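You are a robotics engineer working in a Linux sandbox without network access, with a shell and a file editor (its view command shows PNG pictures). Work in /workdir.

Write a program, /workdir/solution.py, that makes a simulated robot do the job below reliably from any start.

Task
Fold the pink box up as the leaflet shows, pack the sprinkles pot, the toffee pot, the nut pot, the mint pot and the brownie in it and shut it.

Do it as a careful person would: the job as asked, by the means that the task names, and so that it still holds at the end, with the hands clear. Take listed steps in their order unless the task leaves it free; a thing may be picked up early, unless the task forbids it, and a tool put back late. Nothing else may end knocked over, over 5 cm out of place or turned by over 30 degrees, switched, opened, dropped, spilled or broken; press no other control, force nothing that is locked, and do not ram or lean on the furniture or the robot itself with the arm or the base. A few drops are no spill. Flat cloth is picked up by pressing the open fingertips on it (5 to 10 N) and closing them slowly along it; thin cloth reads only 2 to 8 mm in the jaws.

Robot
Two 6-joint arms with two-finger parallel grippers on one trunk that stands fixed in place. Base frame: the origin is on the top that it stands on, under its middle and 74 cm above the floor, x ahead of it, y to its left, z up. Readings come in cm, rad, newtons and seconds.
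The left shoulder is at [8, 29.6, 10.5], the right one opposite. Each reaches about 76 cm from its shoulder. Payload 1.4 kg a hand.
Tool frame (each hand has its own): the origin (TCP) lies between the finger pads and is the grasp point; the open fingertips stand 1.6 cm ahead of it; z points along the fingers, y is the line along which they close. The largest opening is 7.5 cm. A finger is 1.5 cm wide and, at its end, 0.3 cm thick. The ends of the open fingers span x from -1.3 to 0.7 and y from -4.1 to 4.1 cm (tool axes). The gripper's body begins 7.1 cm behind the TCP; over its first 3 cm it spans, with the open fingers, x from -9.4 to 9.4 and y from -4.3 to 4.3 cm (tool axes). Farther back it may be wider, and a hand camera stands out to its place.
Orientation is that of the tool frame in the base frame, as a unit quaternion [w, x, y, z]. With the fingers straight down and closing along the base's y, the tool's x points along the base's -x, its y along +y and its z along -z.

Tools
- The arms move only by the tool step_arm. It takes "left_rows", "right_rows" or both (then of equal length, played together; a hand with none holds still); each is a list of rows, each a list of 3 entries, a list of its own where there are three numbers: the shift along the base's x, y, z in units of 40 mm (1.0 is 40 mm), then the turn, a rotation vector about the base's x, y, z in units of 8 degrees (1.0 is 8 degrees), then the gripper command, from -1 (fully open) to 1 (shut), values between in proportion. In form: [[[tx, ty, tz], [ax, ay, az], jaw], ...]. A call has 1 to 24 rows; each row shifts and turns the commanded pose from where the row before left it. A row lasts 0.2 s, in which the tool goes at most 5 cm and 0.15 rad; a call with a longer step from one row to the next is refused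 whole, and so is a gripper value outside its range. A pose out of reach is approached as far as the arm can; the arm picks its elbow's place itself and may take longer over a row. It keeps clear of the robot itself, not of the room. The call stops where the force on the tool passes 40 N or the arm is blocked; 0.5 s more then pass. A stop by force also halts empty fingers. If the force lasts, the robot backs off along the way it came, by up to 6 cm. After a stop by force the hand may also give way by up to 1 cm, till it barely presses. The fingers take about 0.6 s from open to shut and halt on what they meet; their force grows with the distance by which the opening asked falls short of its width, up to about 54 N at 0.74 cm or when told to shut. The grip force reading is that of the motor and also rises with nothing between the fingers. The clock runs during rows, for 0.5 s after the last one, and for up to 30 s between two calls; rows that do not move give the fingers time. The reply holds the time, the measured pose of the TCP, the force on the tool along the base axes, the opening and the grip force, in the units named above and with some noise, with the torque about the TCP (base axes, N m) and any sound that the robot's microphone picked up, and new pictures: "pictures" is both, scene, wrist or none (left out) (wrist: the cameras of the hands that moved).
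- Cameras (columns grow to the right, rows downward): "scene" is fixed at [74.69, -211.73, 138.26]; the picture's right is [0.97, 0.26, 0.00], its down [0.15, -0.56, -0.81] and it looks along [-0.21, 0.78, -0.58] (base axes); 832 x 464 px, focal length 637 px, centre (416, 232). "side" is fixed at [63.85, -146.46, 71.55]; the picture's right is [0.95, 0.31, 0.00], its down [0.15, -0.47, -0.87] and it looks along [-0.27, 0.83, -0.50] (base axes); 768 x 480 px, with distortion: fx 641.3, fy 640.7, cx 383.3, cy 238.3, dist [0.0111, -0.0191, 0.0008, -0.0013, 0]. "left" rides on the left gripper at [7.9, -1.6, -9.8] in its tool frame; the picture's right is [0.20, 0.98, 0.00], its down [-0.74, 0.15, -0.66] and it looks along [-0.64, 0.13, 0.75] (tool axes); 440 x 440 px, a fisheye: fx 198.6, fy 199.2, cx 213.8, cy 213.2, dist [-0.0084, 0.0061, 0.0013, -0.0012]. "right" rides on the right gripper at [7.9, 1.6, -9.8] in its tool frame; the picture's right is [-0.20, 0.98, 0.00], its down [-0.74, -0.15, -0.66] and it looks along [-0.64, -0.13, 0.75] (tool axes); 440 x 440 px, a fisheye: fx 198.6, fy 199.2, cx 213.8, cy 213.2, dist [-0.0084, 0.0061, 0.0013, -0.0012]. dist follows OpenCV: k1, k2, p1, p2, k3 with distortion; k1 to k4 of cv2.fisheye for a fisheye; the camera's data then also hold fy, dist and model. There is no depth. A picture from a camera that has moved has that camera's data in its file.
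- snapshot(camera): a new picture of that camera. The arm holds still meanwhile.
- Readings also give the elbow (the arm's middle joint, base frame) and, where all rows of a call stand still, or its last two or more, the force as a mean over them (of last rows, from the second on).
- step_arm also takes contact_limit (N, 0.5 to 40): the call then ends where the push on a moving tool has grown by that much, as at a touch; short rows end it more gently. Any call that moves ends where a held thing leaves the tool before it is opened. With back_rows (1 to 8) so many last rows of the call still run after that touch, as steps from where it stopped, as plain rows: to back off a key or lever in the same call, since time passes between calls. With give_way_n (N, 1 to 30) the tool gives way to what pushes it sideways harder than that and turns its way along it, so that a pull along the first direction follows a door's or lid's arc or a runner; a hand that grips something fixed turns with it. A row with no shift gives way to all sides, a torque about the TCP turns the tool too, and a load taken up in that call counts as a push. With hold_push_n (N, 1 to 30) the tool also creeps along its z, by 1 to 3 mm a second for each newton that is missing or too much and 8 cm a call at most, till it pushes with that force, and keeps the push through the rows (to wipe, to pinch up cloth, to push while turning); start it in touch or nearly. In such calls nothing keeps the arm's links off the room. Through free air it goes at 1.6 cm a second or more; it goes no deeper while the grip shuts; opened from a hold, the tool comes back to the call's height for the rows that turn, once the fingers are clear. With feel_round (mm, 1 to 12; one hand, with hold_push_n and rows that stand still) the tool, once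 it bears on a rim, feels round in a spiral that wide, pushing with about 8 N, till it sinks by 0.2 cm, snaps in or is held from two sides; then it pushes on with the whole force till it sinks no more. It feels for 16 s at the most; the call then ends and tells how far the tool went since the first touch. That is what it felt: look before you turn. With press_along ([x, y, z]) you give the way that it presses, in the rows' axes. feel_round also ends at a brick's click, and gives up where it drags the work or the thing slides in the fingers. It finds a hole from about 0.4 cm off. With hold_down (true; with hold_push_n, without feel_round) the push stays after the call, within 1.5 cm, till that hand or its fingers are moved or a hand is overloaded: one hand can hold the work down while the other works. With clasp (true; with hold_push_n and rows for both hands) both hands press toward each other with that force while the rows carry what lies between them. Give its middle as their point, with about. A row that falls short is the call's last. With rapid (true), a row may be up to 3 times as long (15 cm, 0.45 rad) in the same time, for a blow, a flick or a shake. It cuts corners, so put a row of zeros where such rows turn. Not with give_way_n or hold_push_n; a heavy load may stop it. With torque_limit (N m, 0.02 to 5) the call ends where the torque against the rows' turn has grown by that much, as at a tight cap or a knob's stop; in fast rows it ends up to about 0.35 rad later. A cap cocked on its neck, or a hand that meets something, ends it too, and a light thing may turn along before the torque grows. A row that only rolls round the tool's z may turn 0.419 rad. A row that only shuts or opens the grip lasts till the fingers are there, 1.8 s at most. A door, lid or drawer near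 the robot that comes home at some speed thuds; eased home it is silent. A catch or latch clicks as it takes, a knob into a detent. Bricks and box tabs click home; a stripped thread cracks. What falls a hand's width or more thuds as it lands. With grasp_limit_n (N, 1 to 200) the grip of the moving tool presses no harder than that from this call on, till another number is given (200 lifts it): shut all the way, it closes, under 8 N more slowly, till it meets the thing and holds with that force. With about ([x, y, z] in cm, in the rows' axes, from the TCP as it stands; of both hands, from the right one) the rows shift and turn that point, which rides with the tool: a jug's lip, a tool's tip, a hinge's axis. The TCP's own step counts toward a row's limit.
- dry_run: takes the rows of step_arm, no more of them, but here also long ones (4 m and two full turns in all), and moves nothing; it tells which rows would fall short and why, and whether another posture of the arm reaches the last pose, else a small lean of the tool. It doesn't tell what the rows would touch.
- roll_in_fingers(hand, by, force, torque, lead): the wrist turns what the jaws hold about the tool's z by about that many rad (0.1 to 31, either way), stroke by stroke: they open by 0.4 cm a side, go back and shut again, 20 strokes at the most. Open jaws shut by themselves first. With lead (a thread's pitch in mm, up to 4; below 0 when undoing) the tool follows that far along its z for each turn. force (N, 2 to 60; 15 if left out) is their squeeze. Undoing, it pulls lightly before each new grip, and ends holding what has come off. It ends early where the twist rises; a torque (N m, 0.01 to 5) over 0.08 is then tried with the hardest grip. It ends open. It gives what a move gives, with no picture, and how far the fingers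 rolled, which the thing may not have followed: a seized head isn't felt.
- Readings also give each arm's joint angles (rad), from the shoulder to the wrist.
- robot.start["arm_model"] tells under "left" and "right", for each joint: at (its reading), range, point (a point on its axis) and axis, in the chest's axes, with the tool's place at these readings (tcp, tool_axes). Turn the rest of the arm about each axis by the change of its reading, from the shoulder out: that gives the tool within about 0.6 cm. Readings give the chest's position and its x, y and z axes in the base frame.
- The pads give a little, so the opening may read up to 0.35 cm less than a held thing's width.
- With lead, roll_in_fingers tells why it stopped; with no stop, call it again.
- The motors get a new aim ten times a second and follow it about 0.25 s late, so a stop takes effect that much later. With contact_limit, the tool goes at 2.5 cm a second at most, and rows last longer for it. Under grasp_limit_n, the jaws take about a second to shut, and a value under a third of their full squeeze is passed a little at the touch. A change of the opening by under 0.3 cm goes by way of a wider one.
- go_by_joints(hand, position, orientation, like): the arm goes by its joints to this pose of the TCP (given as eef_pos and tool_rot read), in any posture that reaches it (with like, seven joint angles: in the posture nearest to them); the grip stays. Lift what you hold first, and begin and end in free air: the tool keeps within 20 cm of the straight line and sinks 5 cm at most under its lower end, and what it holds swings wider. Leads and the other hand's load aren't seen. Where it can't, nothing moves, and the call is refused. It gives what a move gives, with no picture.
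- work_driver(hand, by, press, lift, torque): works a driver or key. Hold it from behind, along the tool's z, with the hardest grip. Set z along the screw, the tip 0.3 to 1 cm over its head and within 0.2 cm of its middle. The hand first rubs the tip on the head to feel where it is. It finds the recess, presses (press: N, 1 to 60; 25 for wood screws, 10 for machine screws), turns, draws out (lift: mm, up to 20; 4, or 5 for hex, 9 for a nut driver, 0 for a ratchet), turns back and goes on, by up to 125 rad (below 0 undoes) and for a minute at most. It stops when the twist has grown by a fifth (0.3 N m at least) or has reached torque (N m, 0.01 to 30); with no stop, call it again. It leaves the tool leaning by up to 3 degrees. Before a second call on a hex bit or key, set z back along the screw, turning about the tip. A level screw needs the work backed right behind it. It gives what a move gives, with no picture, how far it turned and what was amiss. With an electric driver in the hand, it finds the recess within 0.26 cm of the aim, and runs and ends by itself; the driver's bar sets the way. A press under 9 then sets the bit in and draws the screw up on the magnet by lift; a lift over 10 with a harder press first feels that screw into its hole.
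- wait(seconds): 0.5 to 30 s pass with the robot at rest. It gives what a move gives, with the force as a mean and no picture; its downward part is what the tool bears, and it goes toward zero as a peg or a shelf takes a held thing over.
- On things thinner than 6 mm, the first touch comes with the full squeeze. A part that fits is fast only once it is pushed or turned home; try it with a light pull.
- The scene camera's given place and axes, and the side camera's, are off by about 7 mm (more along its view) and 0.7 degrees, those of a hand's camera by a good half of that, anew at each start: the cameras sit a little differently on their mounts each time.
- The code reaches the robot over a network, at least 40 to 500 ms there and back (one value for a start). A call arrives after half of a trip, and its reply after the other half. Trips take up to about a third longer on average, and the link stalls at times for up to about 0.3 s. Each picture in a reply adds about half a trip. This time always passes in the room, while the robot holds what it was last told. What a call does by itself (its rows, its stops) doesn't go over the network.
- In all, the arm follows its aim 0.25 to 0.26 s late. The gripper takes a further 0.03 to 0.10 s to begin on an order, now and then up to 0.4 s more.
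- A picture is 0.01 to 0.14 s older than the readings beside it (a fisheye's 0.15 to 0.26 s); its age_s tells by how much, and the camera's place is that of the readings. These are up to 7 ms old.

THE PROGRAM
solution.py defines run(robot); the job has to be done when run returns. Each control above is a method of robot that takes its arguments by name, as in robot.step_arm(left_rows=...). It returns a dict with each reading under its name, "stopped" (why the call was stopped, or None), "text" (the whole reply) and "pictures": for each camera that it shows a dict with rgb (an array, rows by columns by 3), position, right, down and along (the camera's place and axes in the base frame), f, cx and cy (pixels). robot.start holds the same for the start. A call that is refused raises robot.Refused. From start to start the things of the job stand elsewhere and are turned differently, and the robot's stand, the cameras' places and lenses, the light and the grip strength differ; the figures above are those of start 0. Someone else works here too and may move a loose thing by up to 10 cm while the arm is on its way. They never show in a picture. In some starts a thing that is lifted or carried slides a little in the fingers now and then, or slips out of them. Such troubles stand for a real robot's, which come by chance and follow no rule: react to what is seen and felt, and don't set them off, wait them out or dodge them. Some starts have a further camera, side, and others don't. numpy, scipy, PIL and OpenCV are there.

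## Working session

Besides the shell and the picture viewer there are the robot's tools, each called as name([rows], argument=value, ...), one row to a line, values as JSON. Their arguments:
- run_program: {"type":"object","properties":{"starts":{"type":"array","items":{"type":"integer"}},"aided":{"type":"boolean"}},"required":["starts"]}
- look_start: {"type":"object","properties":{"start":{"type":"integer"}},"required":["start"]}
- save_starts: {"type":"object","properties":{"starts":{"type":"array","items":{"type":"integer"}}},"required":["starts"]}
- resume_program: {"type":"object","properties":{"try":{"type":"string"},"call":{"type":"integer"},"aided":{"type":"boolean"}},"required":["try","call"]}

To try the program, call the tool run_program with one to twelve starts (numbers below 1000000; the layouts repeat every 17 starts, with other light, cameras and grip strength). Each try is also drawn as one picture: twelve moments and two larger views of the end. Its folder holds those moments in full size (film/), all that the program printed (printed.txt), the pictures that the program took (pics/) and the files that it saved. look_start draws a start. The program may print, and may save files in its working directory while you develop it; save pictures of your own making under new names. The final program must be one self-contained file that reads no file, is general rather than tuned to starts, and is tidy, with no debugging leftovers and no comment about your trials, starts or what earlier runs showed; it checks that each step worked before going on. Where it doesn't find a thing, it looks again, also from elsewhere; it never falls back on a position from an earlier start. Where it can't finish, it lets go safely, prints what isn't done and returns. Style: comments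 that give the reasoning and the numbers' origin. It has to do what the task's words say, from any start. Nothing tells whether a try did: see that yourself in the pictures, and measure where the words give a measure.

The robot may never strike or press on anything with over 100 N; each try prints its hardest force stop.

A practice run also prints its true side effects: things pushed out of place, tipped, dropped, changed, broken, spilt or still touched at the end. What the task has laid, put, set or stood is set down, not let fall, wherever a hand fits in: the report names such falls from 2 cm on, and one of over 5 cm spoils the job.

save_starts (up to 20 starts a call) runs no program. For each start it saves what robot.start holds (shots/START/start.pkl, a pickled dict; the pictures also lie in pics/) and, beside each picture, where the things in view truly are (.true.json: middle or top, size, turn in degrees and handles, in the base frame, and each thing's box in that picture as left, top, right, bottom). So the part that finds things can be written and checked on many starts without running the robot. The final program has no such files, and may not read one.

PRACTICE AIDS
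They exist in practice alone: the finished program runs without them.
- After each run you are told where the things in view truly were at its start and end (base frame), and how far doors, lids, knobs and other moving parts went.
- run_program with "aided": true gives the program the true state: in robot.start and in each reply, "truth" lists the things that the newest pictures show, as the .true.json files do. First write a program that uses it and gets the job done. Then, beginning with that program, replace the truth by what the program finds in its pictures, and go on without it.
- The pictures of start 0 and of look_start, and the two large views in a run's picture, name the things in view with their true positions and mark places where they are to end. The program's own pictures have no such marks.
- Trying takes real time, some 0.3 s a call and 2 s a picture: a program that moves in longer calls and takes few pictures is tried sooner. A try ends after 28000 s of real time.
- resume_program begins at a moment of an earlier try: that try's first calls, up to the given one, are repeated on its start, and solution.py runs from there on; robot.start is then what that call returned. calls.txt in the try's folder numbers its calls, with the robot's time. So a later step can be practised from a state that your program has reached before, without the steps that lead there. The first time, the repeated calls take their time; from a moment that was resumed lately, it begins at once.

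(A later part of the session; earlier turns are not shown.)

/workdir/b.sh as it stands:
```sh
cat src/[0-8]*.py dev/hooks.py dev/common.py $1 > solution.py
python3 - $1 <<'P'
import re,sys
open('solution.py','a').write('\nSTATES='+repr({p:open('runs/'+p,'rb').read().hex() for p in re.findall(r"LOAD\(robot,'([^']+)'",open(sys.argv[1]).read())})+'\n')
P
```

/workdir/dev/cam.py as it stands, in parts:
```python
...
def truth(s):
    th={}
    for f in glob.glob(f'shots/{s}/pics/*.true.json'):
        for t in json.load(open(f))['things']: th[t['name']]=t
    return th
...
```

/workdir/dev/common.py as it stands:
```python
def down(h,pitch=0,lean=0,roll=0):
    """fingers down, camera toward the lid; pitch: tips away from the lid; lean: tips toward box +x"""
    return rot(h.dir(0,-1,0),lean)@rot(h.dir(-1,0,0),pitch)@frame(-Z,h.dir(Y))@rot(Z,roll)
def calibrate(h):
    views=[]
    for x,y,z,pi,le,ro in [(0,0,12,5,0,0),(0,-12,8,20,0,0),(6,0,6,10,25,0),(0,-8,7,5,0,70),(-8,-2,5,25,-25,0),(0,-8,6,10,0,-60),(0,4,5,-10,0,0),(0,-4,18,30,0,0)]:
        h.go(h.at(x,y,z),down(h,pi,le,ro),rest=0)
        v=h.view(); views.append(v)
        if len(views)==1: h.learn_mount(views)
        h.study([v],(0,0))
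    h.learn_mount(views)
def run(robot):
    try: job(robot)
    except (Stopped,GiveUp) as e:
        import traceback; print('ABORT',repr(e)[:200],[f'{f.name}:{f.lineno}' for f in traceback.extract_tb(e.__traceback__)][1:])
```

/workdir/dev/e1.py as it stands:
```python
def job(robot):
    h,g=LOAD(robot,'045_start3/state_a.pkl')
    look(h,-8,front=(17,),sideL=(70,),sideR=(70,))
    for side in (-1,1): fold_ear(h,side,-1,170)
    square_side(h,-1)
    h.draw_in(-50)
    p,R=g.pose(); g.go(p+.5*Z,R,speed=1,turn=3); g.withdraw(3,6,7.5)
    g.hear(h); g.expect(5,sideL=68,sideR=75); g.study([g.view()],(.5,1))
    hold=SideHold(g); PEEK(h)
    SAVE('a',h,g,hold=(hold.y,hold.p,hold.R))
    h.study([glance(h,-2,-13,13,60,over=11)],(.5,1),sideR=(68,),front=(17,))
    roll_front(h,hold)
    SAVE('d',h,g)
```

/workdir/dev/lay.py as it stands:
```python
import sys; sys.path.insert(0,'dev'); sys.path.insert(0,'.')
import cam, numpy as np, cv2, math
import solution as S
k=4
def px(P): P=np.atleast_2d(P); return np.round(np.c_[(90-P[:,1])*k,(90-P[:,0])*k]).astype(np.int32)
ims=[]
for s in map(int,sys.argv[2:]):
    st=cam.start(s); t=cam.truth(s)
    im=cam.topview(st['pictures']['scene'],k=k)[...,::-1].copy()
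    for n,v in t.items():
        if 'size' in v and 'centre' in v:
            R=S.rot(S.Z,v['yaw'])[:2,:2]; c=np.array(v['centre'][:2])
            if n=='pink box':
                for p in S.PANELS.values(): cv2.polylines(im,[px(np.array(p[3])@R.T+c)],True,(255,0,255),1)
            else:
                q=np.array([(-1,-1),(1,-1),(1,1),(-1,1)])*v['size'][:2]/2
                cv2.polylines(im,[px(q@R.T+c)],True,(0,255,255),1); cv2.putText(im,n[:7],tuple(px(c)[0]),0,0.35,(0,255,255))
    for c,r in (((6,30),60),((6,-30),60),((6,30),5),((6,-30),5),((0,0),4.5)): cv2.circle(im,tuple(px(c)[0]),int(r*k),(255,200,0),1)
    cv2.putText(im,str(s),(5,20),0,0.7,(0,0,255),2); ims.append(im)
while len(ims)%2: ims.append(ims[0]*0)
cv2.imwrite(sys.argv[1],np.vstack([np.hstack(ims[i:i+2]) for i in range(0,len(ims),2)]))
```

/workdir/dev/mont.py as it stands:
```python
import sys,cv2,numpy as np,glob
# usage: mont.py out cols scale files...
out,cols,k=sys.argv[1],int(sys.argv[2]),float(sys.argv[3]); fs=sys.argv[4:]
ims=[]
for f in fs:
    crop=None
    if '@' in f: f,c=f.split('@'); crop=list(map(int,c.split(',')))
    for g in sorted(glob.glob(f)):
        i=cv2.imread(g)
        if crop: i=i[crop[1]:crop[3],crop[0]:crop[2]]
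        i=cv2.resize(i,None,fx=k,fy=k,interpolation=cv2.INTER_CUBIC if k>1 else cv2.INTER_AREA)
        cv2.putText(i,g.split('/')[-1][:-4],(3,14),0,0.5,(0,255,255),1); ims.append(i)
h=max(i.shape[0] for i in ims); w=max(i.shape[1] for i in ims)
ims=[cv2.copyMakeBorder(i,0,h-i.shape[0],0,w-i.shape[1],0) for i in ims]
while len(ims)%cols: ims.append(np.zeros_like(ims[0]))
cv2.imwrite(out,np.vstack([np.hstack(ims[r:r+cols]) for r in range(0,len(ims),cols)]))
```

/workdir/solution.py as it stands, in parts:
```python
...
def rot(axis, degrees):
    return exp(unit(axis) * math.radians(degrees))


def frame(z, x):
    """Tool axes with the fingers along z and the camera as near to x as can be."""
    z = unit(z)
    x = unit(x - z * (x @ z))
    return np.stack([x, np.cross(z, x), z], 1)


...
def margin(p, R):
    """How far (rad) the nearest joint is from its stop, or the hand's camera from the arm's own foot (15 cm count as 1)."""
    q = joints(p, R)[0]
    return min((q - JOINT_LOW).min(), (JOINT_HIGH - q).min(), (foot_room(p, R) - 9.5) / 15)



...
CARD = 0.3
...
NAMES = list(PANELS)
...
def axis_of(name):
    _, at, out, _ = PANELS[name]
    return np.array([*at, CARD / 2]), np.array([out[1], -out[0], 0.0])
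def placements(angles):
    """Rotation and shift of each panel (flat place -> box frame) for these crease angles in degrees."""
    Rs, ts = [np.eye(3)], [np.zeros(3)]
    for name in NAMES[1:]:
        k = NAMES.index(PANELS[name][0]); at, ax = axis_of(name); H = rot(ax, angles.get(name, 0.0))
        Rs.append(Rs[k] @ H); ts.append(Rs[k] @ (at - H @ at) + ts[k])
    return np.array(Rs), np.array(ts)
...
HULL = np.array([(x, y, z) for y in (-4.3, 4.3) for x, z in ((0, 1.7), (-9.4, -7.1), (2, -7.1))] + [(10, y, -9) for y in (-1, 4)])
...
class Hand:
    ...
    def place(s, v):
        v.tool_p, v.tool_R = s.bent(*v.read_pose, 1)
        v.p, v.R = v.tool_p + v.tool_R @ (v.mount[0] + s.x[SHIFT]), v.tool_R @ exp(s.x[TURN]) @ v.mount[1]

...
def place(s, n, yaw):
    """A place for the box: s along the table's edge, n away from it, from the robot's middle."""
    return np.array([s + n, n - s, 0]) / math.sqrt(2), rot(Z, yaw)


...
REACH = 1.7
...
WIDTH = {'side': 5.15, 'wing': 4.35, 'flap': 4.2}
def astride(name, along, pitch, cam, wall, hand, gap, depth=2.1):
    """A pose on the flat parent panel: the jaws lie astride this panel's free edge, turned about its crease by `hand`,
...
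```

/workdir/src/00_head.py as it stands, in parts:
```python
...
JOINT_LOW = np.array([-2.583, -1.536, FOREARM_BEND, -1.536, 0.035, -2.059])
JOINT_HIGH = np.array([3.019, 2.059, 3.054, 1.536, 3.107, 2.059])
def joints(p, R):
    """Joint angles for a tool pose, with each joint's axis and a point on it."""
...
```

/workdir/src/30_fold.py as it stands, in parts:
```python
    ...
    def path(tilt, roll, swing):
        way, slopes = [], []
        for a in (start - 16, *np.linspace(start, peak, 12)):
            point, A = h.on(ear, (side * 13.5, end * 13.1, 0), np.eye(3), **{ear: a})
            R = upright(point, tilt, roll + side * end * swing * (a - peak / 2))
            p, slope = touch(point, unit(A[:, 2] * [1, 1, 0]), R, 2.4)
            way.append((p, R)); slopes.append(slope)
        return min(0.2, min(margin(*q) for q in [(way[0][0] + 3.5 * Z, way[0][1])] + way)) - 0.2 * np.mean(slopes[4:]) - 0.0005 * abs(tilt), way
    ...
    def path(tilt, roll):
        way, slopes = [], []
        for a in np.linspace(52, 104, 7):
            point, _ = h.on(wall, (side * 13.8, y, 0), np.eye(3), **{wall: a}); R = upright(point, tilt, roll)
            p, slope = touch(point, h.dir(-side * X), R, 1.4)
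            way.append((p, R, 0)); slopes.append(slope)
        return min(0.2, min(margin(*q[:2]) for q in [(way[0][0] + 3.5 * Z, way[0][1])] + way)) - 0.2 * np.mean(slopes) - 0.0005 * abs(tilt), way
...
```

View /workdir/start0/pics/000_side.png

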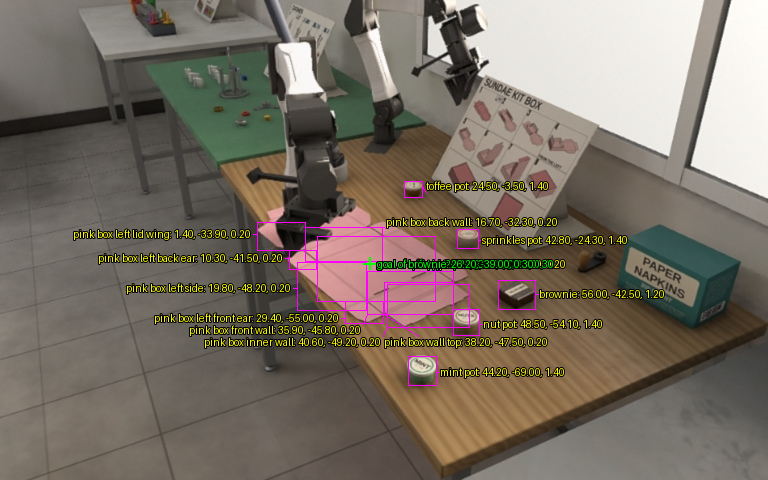

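```bash
cd /workdir && python3 dev/mont.py m.png 2 2 'runs/057_start3/pics/342_side.png@200,130,620,420' 'runs/057_start3/film/11_547s.png' ; python3 dev/lay.py /tmp/lay.png 0 1 3 4 12 16; python3 - <<'E'
import sys; sys.path.insert(0,'dev'); import cam
for k,t in cam.truth(3).items(): print(k,{a:b for a,b in t.items() if a not in('name','box')})
E
```

```text
pink box {'centre': [28.0, -39.6, 0.2], 'size': [17.3, 18.3, 0.3], 'yaw': 65.0, 'tilt': 0, 'foot_top_z': [0.0, 0.3]}
sprinkles pot {'centre': [63.9, -45.2, 1.4], 'size': [4.6, 4.6, 2.7], 'yaw': -133.0, 'tilt': 0, 'foot_top_z': [0.0, 2.7]}
pink box inside {'top': [27.8, -39.6, 0.3], 'size': [14.6, 14.6], 'yaw': 65.0}
toffee pot {'centre': [25.9, -4.9, 1.4], 'size': [4.6, 4.6, 2.7], 'yaw': -165.0, 'tilt': 0, 'foot_top_z': [0.0, 2.7]}
nut pot {'centre': [50.9, -29.2, 1.4], 'size': [4.6, 4.6, 2.7], 'yaw': 129.0, 'tilt': 0, 'foot_top_z': [0.0, 2.7]}
mint pot {'centre': [53.1, -51.7, 1.4], 'size': [4.6, 4.6, 2.7], 'yaw': 152.0, 'tilt': 0, 'foot_top_z': [0.0, 2.7]}
brownie {'centre': [54.9, -60.0, 1.2], 'size': [5.0, 5.0, 2.4], 'yaw': -46.0, 'tilt': 0, 'foot_top_z': [0.0, 2.4]}
pink box left side {'centre': [23.2, -49.8, 0.2], 'moves': 'turns', 'axis': [-0.9, 0.43, 0.0], 'pivot': [24.3, -47.5, 0.2], 'now': 0.0, 'shut_open': [90.0, 0.0]}
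pink box left back ear {'centre': [12.6, -44.8, 0.2], 'handles': [[11.1, -42.9, 0.2]], 'moves': 'turns', 'axis': [0.43, 0.9, 0.0], 'pivot': [15.2, -46.1, 0.2], 'now': 0.0, 'shut_open': [90.0, 0.0]}
black shaft seal {'centre': [28.3, 15.6, 0.7], 'size': [4.2, 4.0, 1.4], 'yaw': -43.0, 'tilt': 0, 'foot_top_z': [0.0, 1.4]}
pink box left front ear {'centre': [33.8, -54.8, 0.2], 'handles': [[36.3, -54.8, 0.2]], 'moves': 'turns', 'axis': [-0.43, -0.9, 0.0], 'pivot': [31.1, -53.6, 0.2], 'now': -0.0, 'shut_open': [90.0, 0.0]}
pink box back wall {'centre': [17.4, -34.6, 0.2], 'moves': 'turns', 'axis': [0.43, 0.9, 0.0], 'pivot': [19.7, -35.7, 0.2], 'now': -0.0, 'shut_open': [90.0, 0.0]}
pink box left lid wing {'centre': [2.6, -39.0, 0.2], 'handles': [[0.9, -39.8, 0.2]], 'moves': 'turns', 'axis': [-0.9, 0.43, 0.0], 'pivot': [3.7, -37.3, 0.2], 'now': 0.0, 'shut_open': [90.0, 0.0]}
pink box front wall {'centre': [38.6, -44.6, 0.2], 'moves': 'turns', 'axis': [-0.43, -0.9, 0.0], 'pivot': [36.3, -43.5, 0.2], 'now': -0.0, 'shut_open': [90.0, 0.0]}
pink box lid {'centre': [7.2, -29.9, 0.2], 'moves': 'turns', 'axis': [0.43, 0.9, 0.0], 'pivot': [15.1, -33.6, 0.2], 'now': 0.0, 'shut_open': [90.0, 0.0]}
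pink box wall top {'centre': [41.2, -45.9, 0.2], 'moves': 'turns', 'axis': [-0.43, -0.9, 0.0], 'pivot': [40.9, -45.7, 0.2], 'now': -0.0, 'shut_open': [90.0, 0.0]}
```

View /workdir/m.png

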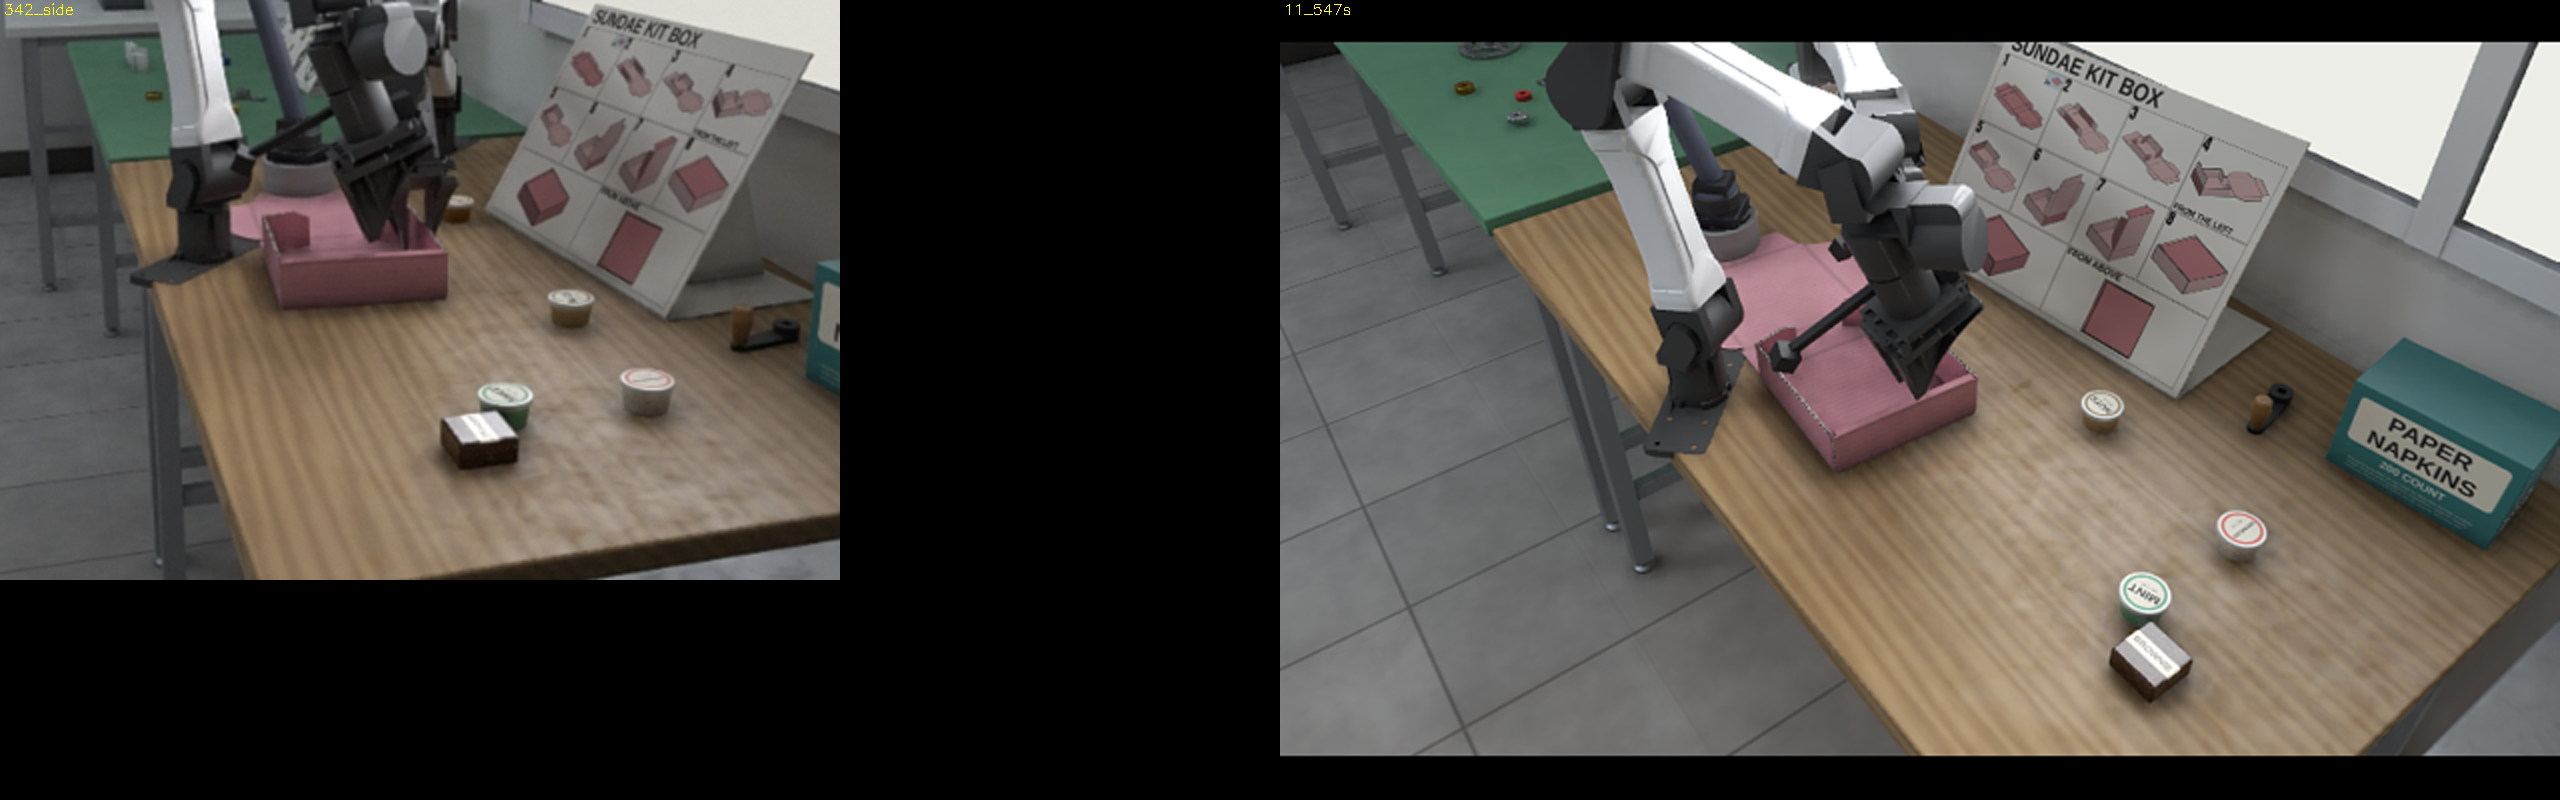

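View /tmp/lay.png

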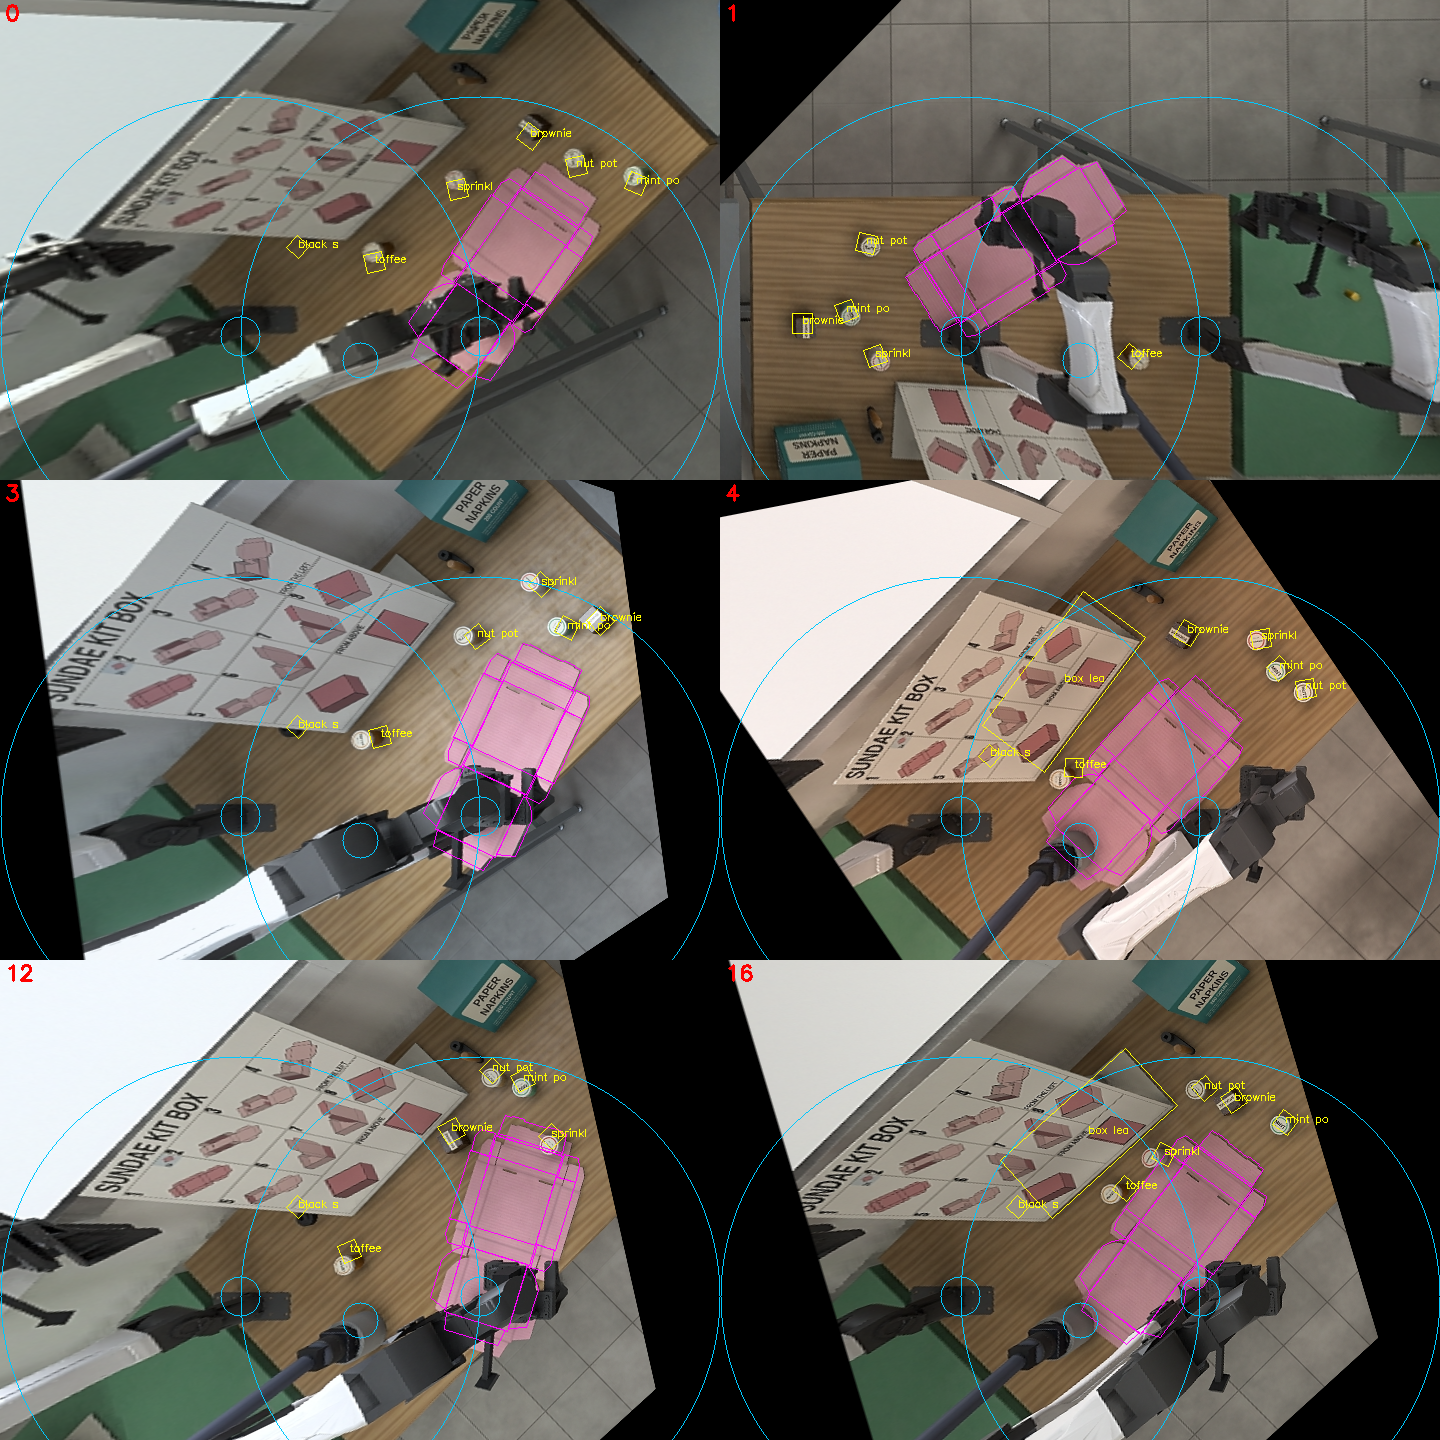

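```bash
cd /workdir && grep -i -c "click\|sound" runs/057_start3/printed.txt; tail -22 runs/057_start3/printed.txt | cut -c1-200; cat dev/s_tilt.py | head -40; tail -3 runs/057_start3/calls.txt | cut -c1-200
```

```text
0
#279    peek BOX[24.2,-28.1,0.2] 39 tilt0 earBR=57 earFL=93 earFR=93 front=90 inner=66 sideL=88 sideR=88 top=82
   !! other arm 3.6 5 5 roll_front:941
#280r roll_front:941  t=538 box[-0.53 -8.    4.38] err[0. 0. 0.] r[0. 0. 0.] F[ 1. -1. -0.] o=2.56/2.17 g=2.8 stopped in row 1 (right hand): the held thing left the tool; the commanded pose is now the
   !! other arm 3.6 5 5 roll_front:941
#281r roll_front:941  t=540 box[-0.5  -8.06  4.02] err[0. 0. 0.] r[0. 0. 0.] F[ 1. -0.  0.] o=2.15/2.17 g=0.7 stopped in row 1 (right hand): the held thing left the tool; the commanded pose is now the
   !! other arm 3.6 5 5 roll_front:941
#282r roll_front:941  t=540 box[-0.44 -8.08  3.92] err[-0.13  0.22  0.08] r[0.7 0.3 0.1] F[-1.  3.  3.] o=2.15/2.17 g=2.0  
      tips [ 0.2 -9.1  2.3] [ 0.2 -7.   2.4] off [-0.1  0.2 -0.3] [-0.1  0.1 -0.2]
#283    peek BOX[24.0,-28.1,0.2] 40 tilt0 earBR=57 earFL=90 earFR=90 front=89 inner=69 sideL=89 sideR=89 top=91
   !! other arm 4.0 5 5 roll_front:941
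#284r roll_front:941  t=542 box[-0.48 -8.18  3.92] err[-0.29  0.65  0.11] r[ 1.7  0.6 -0.8] F[-0. -0.  8.] o=1.56/1.43 g=17.9  
      tips [ 0.1 -8.9  2.3] [ 0.2 -7.4  2.3] off [-0.2  0.4  0. ] [-0.1  0.5  0. ]
#285    peek BOX[24.0,-28.0,0.2] 40 tilt0 earBR=57 earFL=91 earFR=91 front=90 inner=91 sideL=88 sideR=89 top=76
   !! other arm 4.2 5 5 roll_front:942
#286r roll_front:942  t=544 box[-0.33 -8.64  3.65] err[-0.29  0.82  0.4 ] r[ 1.9  0.3 -1.1] F[-3.  2. 22.] o=0.91/0.00 g=33.9  
#287    peek BOX[24.2,-27.9,0.2] 40 tilt0 earBR=57 earFL=90 earFR=90 front=90 inner=103 sideL=89 sideR=89 top=77
   !! other arm 4.4 5 5 roll_front:943
#288r roll_front:943  t=545 box[ 0.   -9.17  3.32] err[0.03 0.31 0.06] r[ 0.9  0.1 -0.6] F[-1.  1.  0.] o=2.97/3.00 g=0.1  
   !! other arm 4.3 5 5 roll_front:943
#289r roll_front:943  t=546 box[ 0.36 -9.63  9.23] err[ 0.35 -0.45 -0.09] r[-1.2 -0.8 -0.1] F[ 0. -1. -1.] o=2.97/3.00 g=0.0  
#290    peek BOX[24.6,-28.2,0.2] 40 tilt0 earBR=57 earFL=90 earFR=90 front=90 inner=102 sideL=89 sideR=89 top=77
=== saved d at call 290
import sys; sys.path.insert(0,'.')
from solution import *
def on(panel,p,R,box,ang):
    Rs,ts=placements(ang); k=NAMES.index(panel); c,B=box
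    return c+B@(Rs[k]@np.array(p,float)+ts[k]),B@Rs[k]@R
def free(box):
    c,B=box; P=c+np.array([(12.6,15,0),(12.6,30,0),(11,-11,0),(8.7,-20,0),(7,36,0),(12.6,22,0)])@B.T
    S,N=.707*(P[:,0]-P[:,1]),.707*(P[:,0]+P[:,1])
    return np.max([17-S,16.5+.085*(S-18)-N],0).min()
ang=dict(sideL=70,sideR=70); res=[]
grips=[]
for side in(-1,1):
  for y in(-5.5,-3,0):
    for pitch in(-24,24):
      for cam in(1,-1):
        p,R=on('side'+'LR'[side>0],(side*(13.8+REACH-3.5),y,.15),frame(rot(Z,side*pitch)@(-side*X),cam*Y),(np.zeros(3),np.eye(3)),ang)
        grips.append(((side,y,pitch,cam),p,R))
def m(b,p,R,back=0): 
    q,Q=b[0]+b[1]@(p-back*R[:,2]),b[1]@R
    H=HULL[[1,2,4,5,6,7]]
    return min(margin(q,Q),(q[2]+(H@Q[2]).min()-1.5)/10)
for key,p,R in grips:
    m0=min(m(EARS,p,R),m(EARS,p,R,5)); m1=min(m(FRONT,p,R),m(FRONT,p,R,5))
    if m0<0.05: continue
    for s in range(30,57,3):
      for n in range(-10,8,3):
        for yaw in range(12,60,8):
            b=place(s,n,yaw)
            if free(b)<2: continue
            mm=min([m(tipped(b,-9.15,a),p,R) for a in(0,30,55)]+[m(b,p,R,5)])
            res.append((round(float(min(mm,m0)),2),key,s,n,yaw,round(float(m0),2),round(float(m1),2)))
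res.sort(reverse=True)
for r in res[:14]: print(r)
print()
for r in [r for r in res if r[-1]>0.04][:12]: print(r)
288 545.0 s step_arm
289 546.3 s step_arm
290 546.4 s snapshot
```

```bash
cd /workdir && cat > dev/s_far.py <<'E'
import sys; sys.path.insert(0,'.')
from solution import *
def on(panel,p,R,box,ang):
    Rs,ts=placements(ang); k=NAMES.index(panel); c,B=box
    return c+B@(Rs[k]@np.array(p,float)+ts[k]),B@Rs[k]@R
BIG=np.vstack([HULL[[1,2,4,5,6,7]],[(4+a,b,-16.6) for a in(-4,4) for b in (-4,4)]])
def m(p,R):
    P=BIG@R.T+p; S,N=.707*(P[:,0]-P[:,1]),.707*(P[:,0]+P[:,1])
    leaf=np.max([17.5-S,S-62,P[:,2]-27,.89*(16.5+.085*(S-18)+.5*P[:,2]-N)],0).min()
    return min(margin(p,R),(P[:,2].min()-0.7)/5,(leaf-2)/10,0.3)
def clamp(name,box,top):
    best=(-9,)
    for al in ((-26,26) if name!='flap' else (-4,0,4)):
        if name!='flap' and (al<0)!=(name=='wingR'): continue
        for pitch in (-35,-25,-15,0,15,25,35):
            for cam in (1,-1):
                p,R=astride(name,al,pitch,cam,30,30,CARD); a=on('lid',p,R,box,dict(back=15))
                v=min(m(*a),m(a[0]-4*a[1][:,2],a[1]))
                for w in (45,90,top):
                    if v<best[0]: break
                    v=min(v,m(*on('lid',*astride(name,al,pitch,cam,w,w,CARD),box,{})))
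                if v>best[0]: best=(round(v,2),al,pitch,cam)
    return best
def flat(name,box):
    at,axis=axis_of(name); out=np.cross(Z,axis); anchor=WIDTH[name[:4]]+.4; c,B=box; best=(-9,)
    for spot in ((0,-4),(0,0),(0,4)) if name=='flap' else ((0,22),(0,27)):
        al=np.array([*spot,0])@axis if name!='flap' else spot[1]
        for pitch in (0,10,-10,20,-20):
            for cam in (1,-1):
                v=9
                for lean,gap,z in ((32,4,0),(0,7.5,6),(10,1.5,0)):
                    R=rot(axis,lean)@rot(out,pitch)@frame(-Z,cam*axis); tip=at+al*axis-anchor*out+Z*(.5+z)
                    p=tip+gap/2*rot(axis,lean)@out-REACH*R[:,2]; v=min(v,m(c+B@p,B@R))
                    if v<best[0]: break
                if v>best[0]: best=(round(v,2),float(al),pitch,cam)
    return best
res=[]
for s in (66,70,74,78,82):
  for n in (-18,-13,-8,-3):
    for yaw in (25,35,45,55,65):
        b=place(s,n,yaw)
        P=b[0]+np.array([(-12.6,20,0),(-12.6,30,0),(-8.7,-9,0),(-7,36,0)])@b[1].T
        if (.707*(P[:,0]+P[:,1])).min()<-28: continue
        r=[clamp('wingL',b,140),clamp('wingR',b,140),clamp('flap',b,122),flat('wingL',b),flat('wingR',b),flat('flap',b)]
        res.append((min(x[0] for x in r),s,n,yaw,[float(x[0]) for x in r],r[2][1:]))
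res.sort(reverse=True)
for r in res[:22]: print(r)
E
sh b.sh dev/e1.py; time python3 dev/s_far.py
```

```text
(np.float64(-0.04), 82, -3, 55, [0.0, -0.04, 0.08, 0.3, 0.3, 0.03], (4, 25, 1))
(np.float64(-0.04), 82, -8, 55, [-0.04, 0.07, 0.06, 0.3, 0.3, 0.02], (-4, -25, -1))
(np.float64(-0.04), 78, -8, 55, [-0.04, 0.07, 0.08, 0.3, 0.3, 0.1], (4, 25, 1))
(np.float64(-0.04), 74, -8, 55, [-0.04, 0.01, 0.07, 0.3, 0.3, 0.16], (0, 0, 1))
(np.float64(-0.05), 82, -13, 45, [0.0, -0.05, 0.07, 0.3, 0.3, 0.06], (4, 25, 1))
(np.float64(-0.08), 78, -13, 45, [-0.01, -0.08, 0.07, 0.3, 0.3, 0.15], (4, 15, -1))
(np.float64(-0.08), 74, -3, 65, [-0.08, 0.07, 0.07, 0.3, 0.3, 0.18], (-4, -15, 1))
(np.float64(-0.09), 78, -3, 55, [0.02, -0.09, 0.11, 0.3, 0.3, 0.12], (0, 25, 1))
(np.float64(-0.09), 70, -3, 65, [-0.08, -0.09, -0.07, 0.3, 0.3, 0.22], (-4, -15, 1))
(np.float64(-0.1), 78, -3, 65, [-0.1, 0.07, 0.09, 0.3, 0.3, 0.12], (-4, -15, 1))
(np.float64(-0.11), 74, -13, 45, [-0.03, -0.11, 0.04, 0.3, 0.3, 0.21], (-4, 0, 1))
(np.float64(-0.15), 82, -3, 65, [-0.15, 0.1, 0.07, 0.3, 0.3, 0.05], (-4, -25, -1))
(np.float64(-0.15), 74, -3, 55, [0.03, -0.15, 0.06, 0.3, 0.3, 0.2], (-4, 0, 1))
(-0.16, 70, -13, 45, [-0.16, -0.15, -0.16, 0.3, 0.3, 0.26], (4, -35, -1))
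(np.float64(-0.19), 66, -13, 45, [-0.14, -0.19, -0.16, 0.22, 0.25, 0.17], (4, -35, -1))
(np.float64(-0.2), 70, -3, 55, [-0.08, -0.2, -0.1, 0.3, 0.3, 0.26], (4, -25, -1))
(-0.2, 70, -8, 55, [-0.13, -0.1, -0.2, 0.3, 0.3, 0.22], (-4, -15, -1))
(-0.23, 66, -8, 55, [-0.14, -0.23, -0.22, 0.26, 0.26, 0.21], (4, -35, -1))
(np.float64(-0.25), 78, -8, 45, [0.17, -0.25, 0.08, 0.3, 0.3, 0.19], (-4, 25, 1))
(np.float64(-0.25), 74, -8, 45, [0.09, -0.25, 0.04, 0.3, 0.3, 0.26], (-4, 15, 1))
(np.float64(-0.25), 70, -8, 45, [-0.08, -0.25, 0.0, 0.3, 0.3, 0.29], (4, -25, -1))
(np.float64(-0.25), 66, -3, 55, [-0.24, -0.25, -0.07, 0.25, 0.3, 0.3], (4, -25, -1))
real	0m14.431s
user	0m14.230s
sys	0m0.156s
```

```bash
cd /workdir && sed '/^res=\[\]/,$d' dev/s_far.py > /tmp/s1.py && cat >> /tmp/s1.py <<'E'
for b in (place(78,-13,45),place(74,-10,50)):
  for name,al in(('wingL',26),('wingR',-26)):
    for pitch in (-45,-35,-25,25,35,45):
      for cam in (1,-1):
        out=[]
        for w,back,off in ((30,15,4),(40,15,4),(45,15,4),(45,0,0),(90,0,0),(140,0,0),(150,0,0)):
            p,R=on('lid',*astride(name,al,pitch,cam,w,w,CARD),b,dict(back=back)); p=p-off*R[:,2]
            q=joints(p,R)[0]; k=np.argmin(np.minimum(q-JOINT_LOW,JOINT_HIGH-q))
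            out.append(f"{m(p,R):5.2f}/{margin(p,R):5.2f}J{k+1}")
        if margin(*on('lid',*astride(name,al,pitch,cam,90,90,CARD),b,{}))>0 and float(out[3][:5])>-.3: print(name,pitch,cam,*out)
E
python3 /tmp/s1.py
```

```text
wingL -45 1  0.30/ 0.44J4  0.30/ 0.41J4  0.30/ 0.39J4  0.14/ 0.33J5  0.24/ 0.24J3 -0.37/ 0.22J3 -0.53/ 0.22J3
wingL -35 1  0.20/ 0.20J4  0.29/ 0.29J4  0.30/ 0.33J4  0.30/ 0.42J5  0.28/ 0.28J3 -0.04/ 0.28J3 -0.27/ 0.28J5
wingL -25 1 -0.01/-0.01J4  0.09/ 0.09J4  0.14/ 0.14J4  0.30/ 0.53J4  0.30/ 0.35J3  0.27/ 0.37J5 -0.03/ 0.38J5
wingL 25 1 -1.05/-1.05J4 -0.98/-0.98J4 -0.95/-0.95J4 -0.22/-0.22J4  0.09/ 0.09J4 -0.10/-0.10J4 -0.23/-0.21J4
wingR 25 -1 -0.29/-0.29J4 -0.16/-0.16J4 -0.10/-0.10J4  0.30/ 0.36J4  0.30/ 0.70J3  0.30/ 0.42J3  0.08/ 0.39J3
wingR 35 -1 -0.08/-0.08J4  0.04/ 0.04J4  0.10/ 0.10J4  0.07/ 0.55J4  0.30/ 0.61J3  0.26/ 0.26J3 -0.02/ 0.22J3
wingR 45 -1  0.15/ 0.15J4  0.26/ 0.26J4  0.30/ 0.31J4 -0.29/ 0.49J5  0.30/ 0.45J3  0.08/ 0.08J3 -0.15/ 0.03J3
wingL -45 1  0.26/ 0.26J4  0.29/ 0.29J4  0.26/ 0.26J4  0.14/ 0.17J5  0.04/ 0.04J3 -0.37/-0.01J3 -0.53/-0.02J3
wingL -35 1  0.10/ 0.10J4  0.19/ 0.19J4  0.23/ 0.23J4  0.28/ 0.28J5  0.08/ 0.08J3 -0.04/ 0.03J3 -0.27/ 0.03J5
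wingL -25 1 -0.06/-0.06J4  0.03/ 0.03J4  0.08/ 0.08J4  0.30/ 0.40J4  0.14/ 0.14J3  0.12/ 0.12J3 -0.03/ 0.13J5
wingL 25 1 -0.86/-0.86J4 -0.76/-0.76J4 -0.71/-0.71J4 -0.15/-0.15J4  0.17/ 0.17J4  0.02/ 0.02J4 -0.23/-0.08J4
wingL 35 1 -1.11/-1.11J4 -1.01/-1.01J4 -0.93/-0.93J4 -0.27/-0.27J4  0.01/ 0.01J4 -0.25/-0.13J4 -0.45/-0.22J4
wingR -25 -1 -1.07/-1.07J4 -1.00/-1.00J4 -0.98/-0.98J4 -0.27/-0.27J4  0.15/ 0.15J4  0.04/ 0.13J4 -0.23/ 0.03J4
wingR 25 -1 -0.23/-0.23J4 -0.12/-0.12J4 -0.06/-0.06J4  0.30/ 0.35J4  0.30/ 0.48J3  0.16/ 0.16J3  0.08/ 0.14J3
wingR 35 -1 -0.07/-0.07J4  0.04/ 0.04J4  0.10/ 0.10J4  0.07/ 0.50J4  0.30/ 0.43J3  0.16/ 0.16J3 -0.02/ 0.12J3
wingR 45 -1  0.10/ 0.10J4  0.21/ 0.21J4  0.26/ 0.26J4 -0.29/ 0.50J5  0.30/ 0.36J3 -0.01/-0.01J3 -0.15/-0.06J3
```

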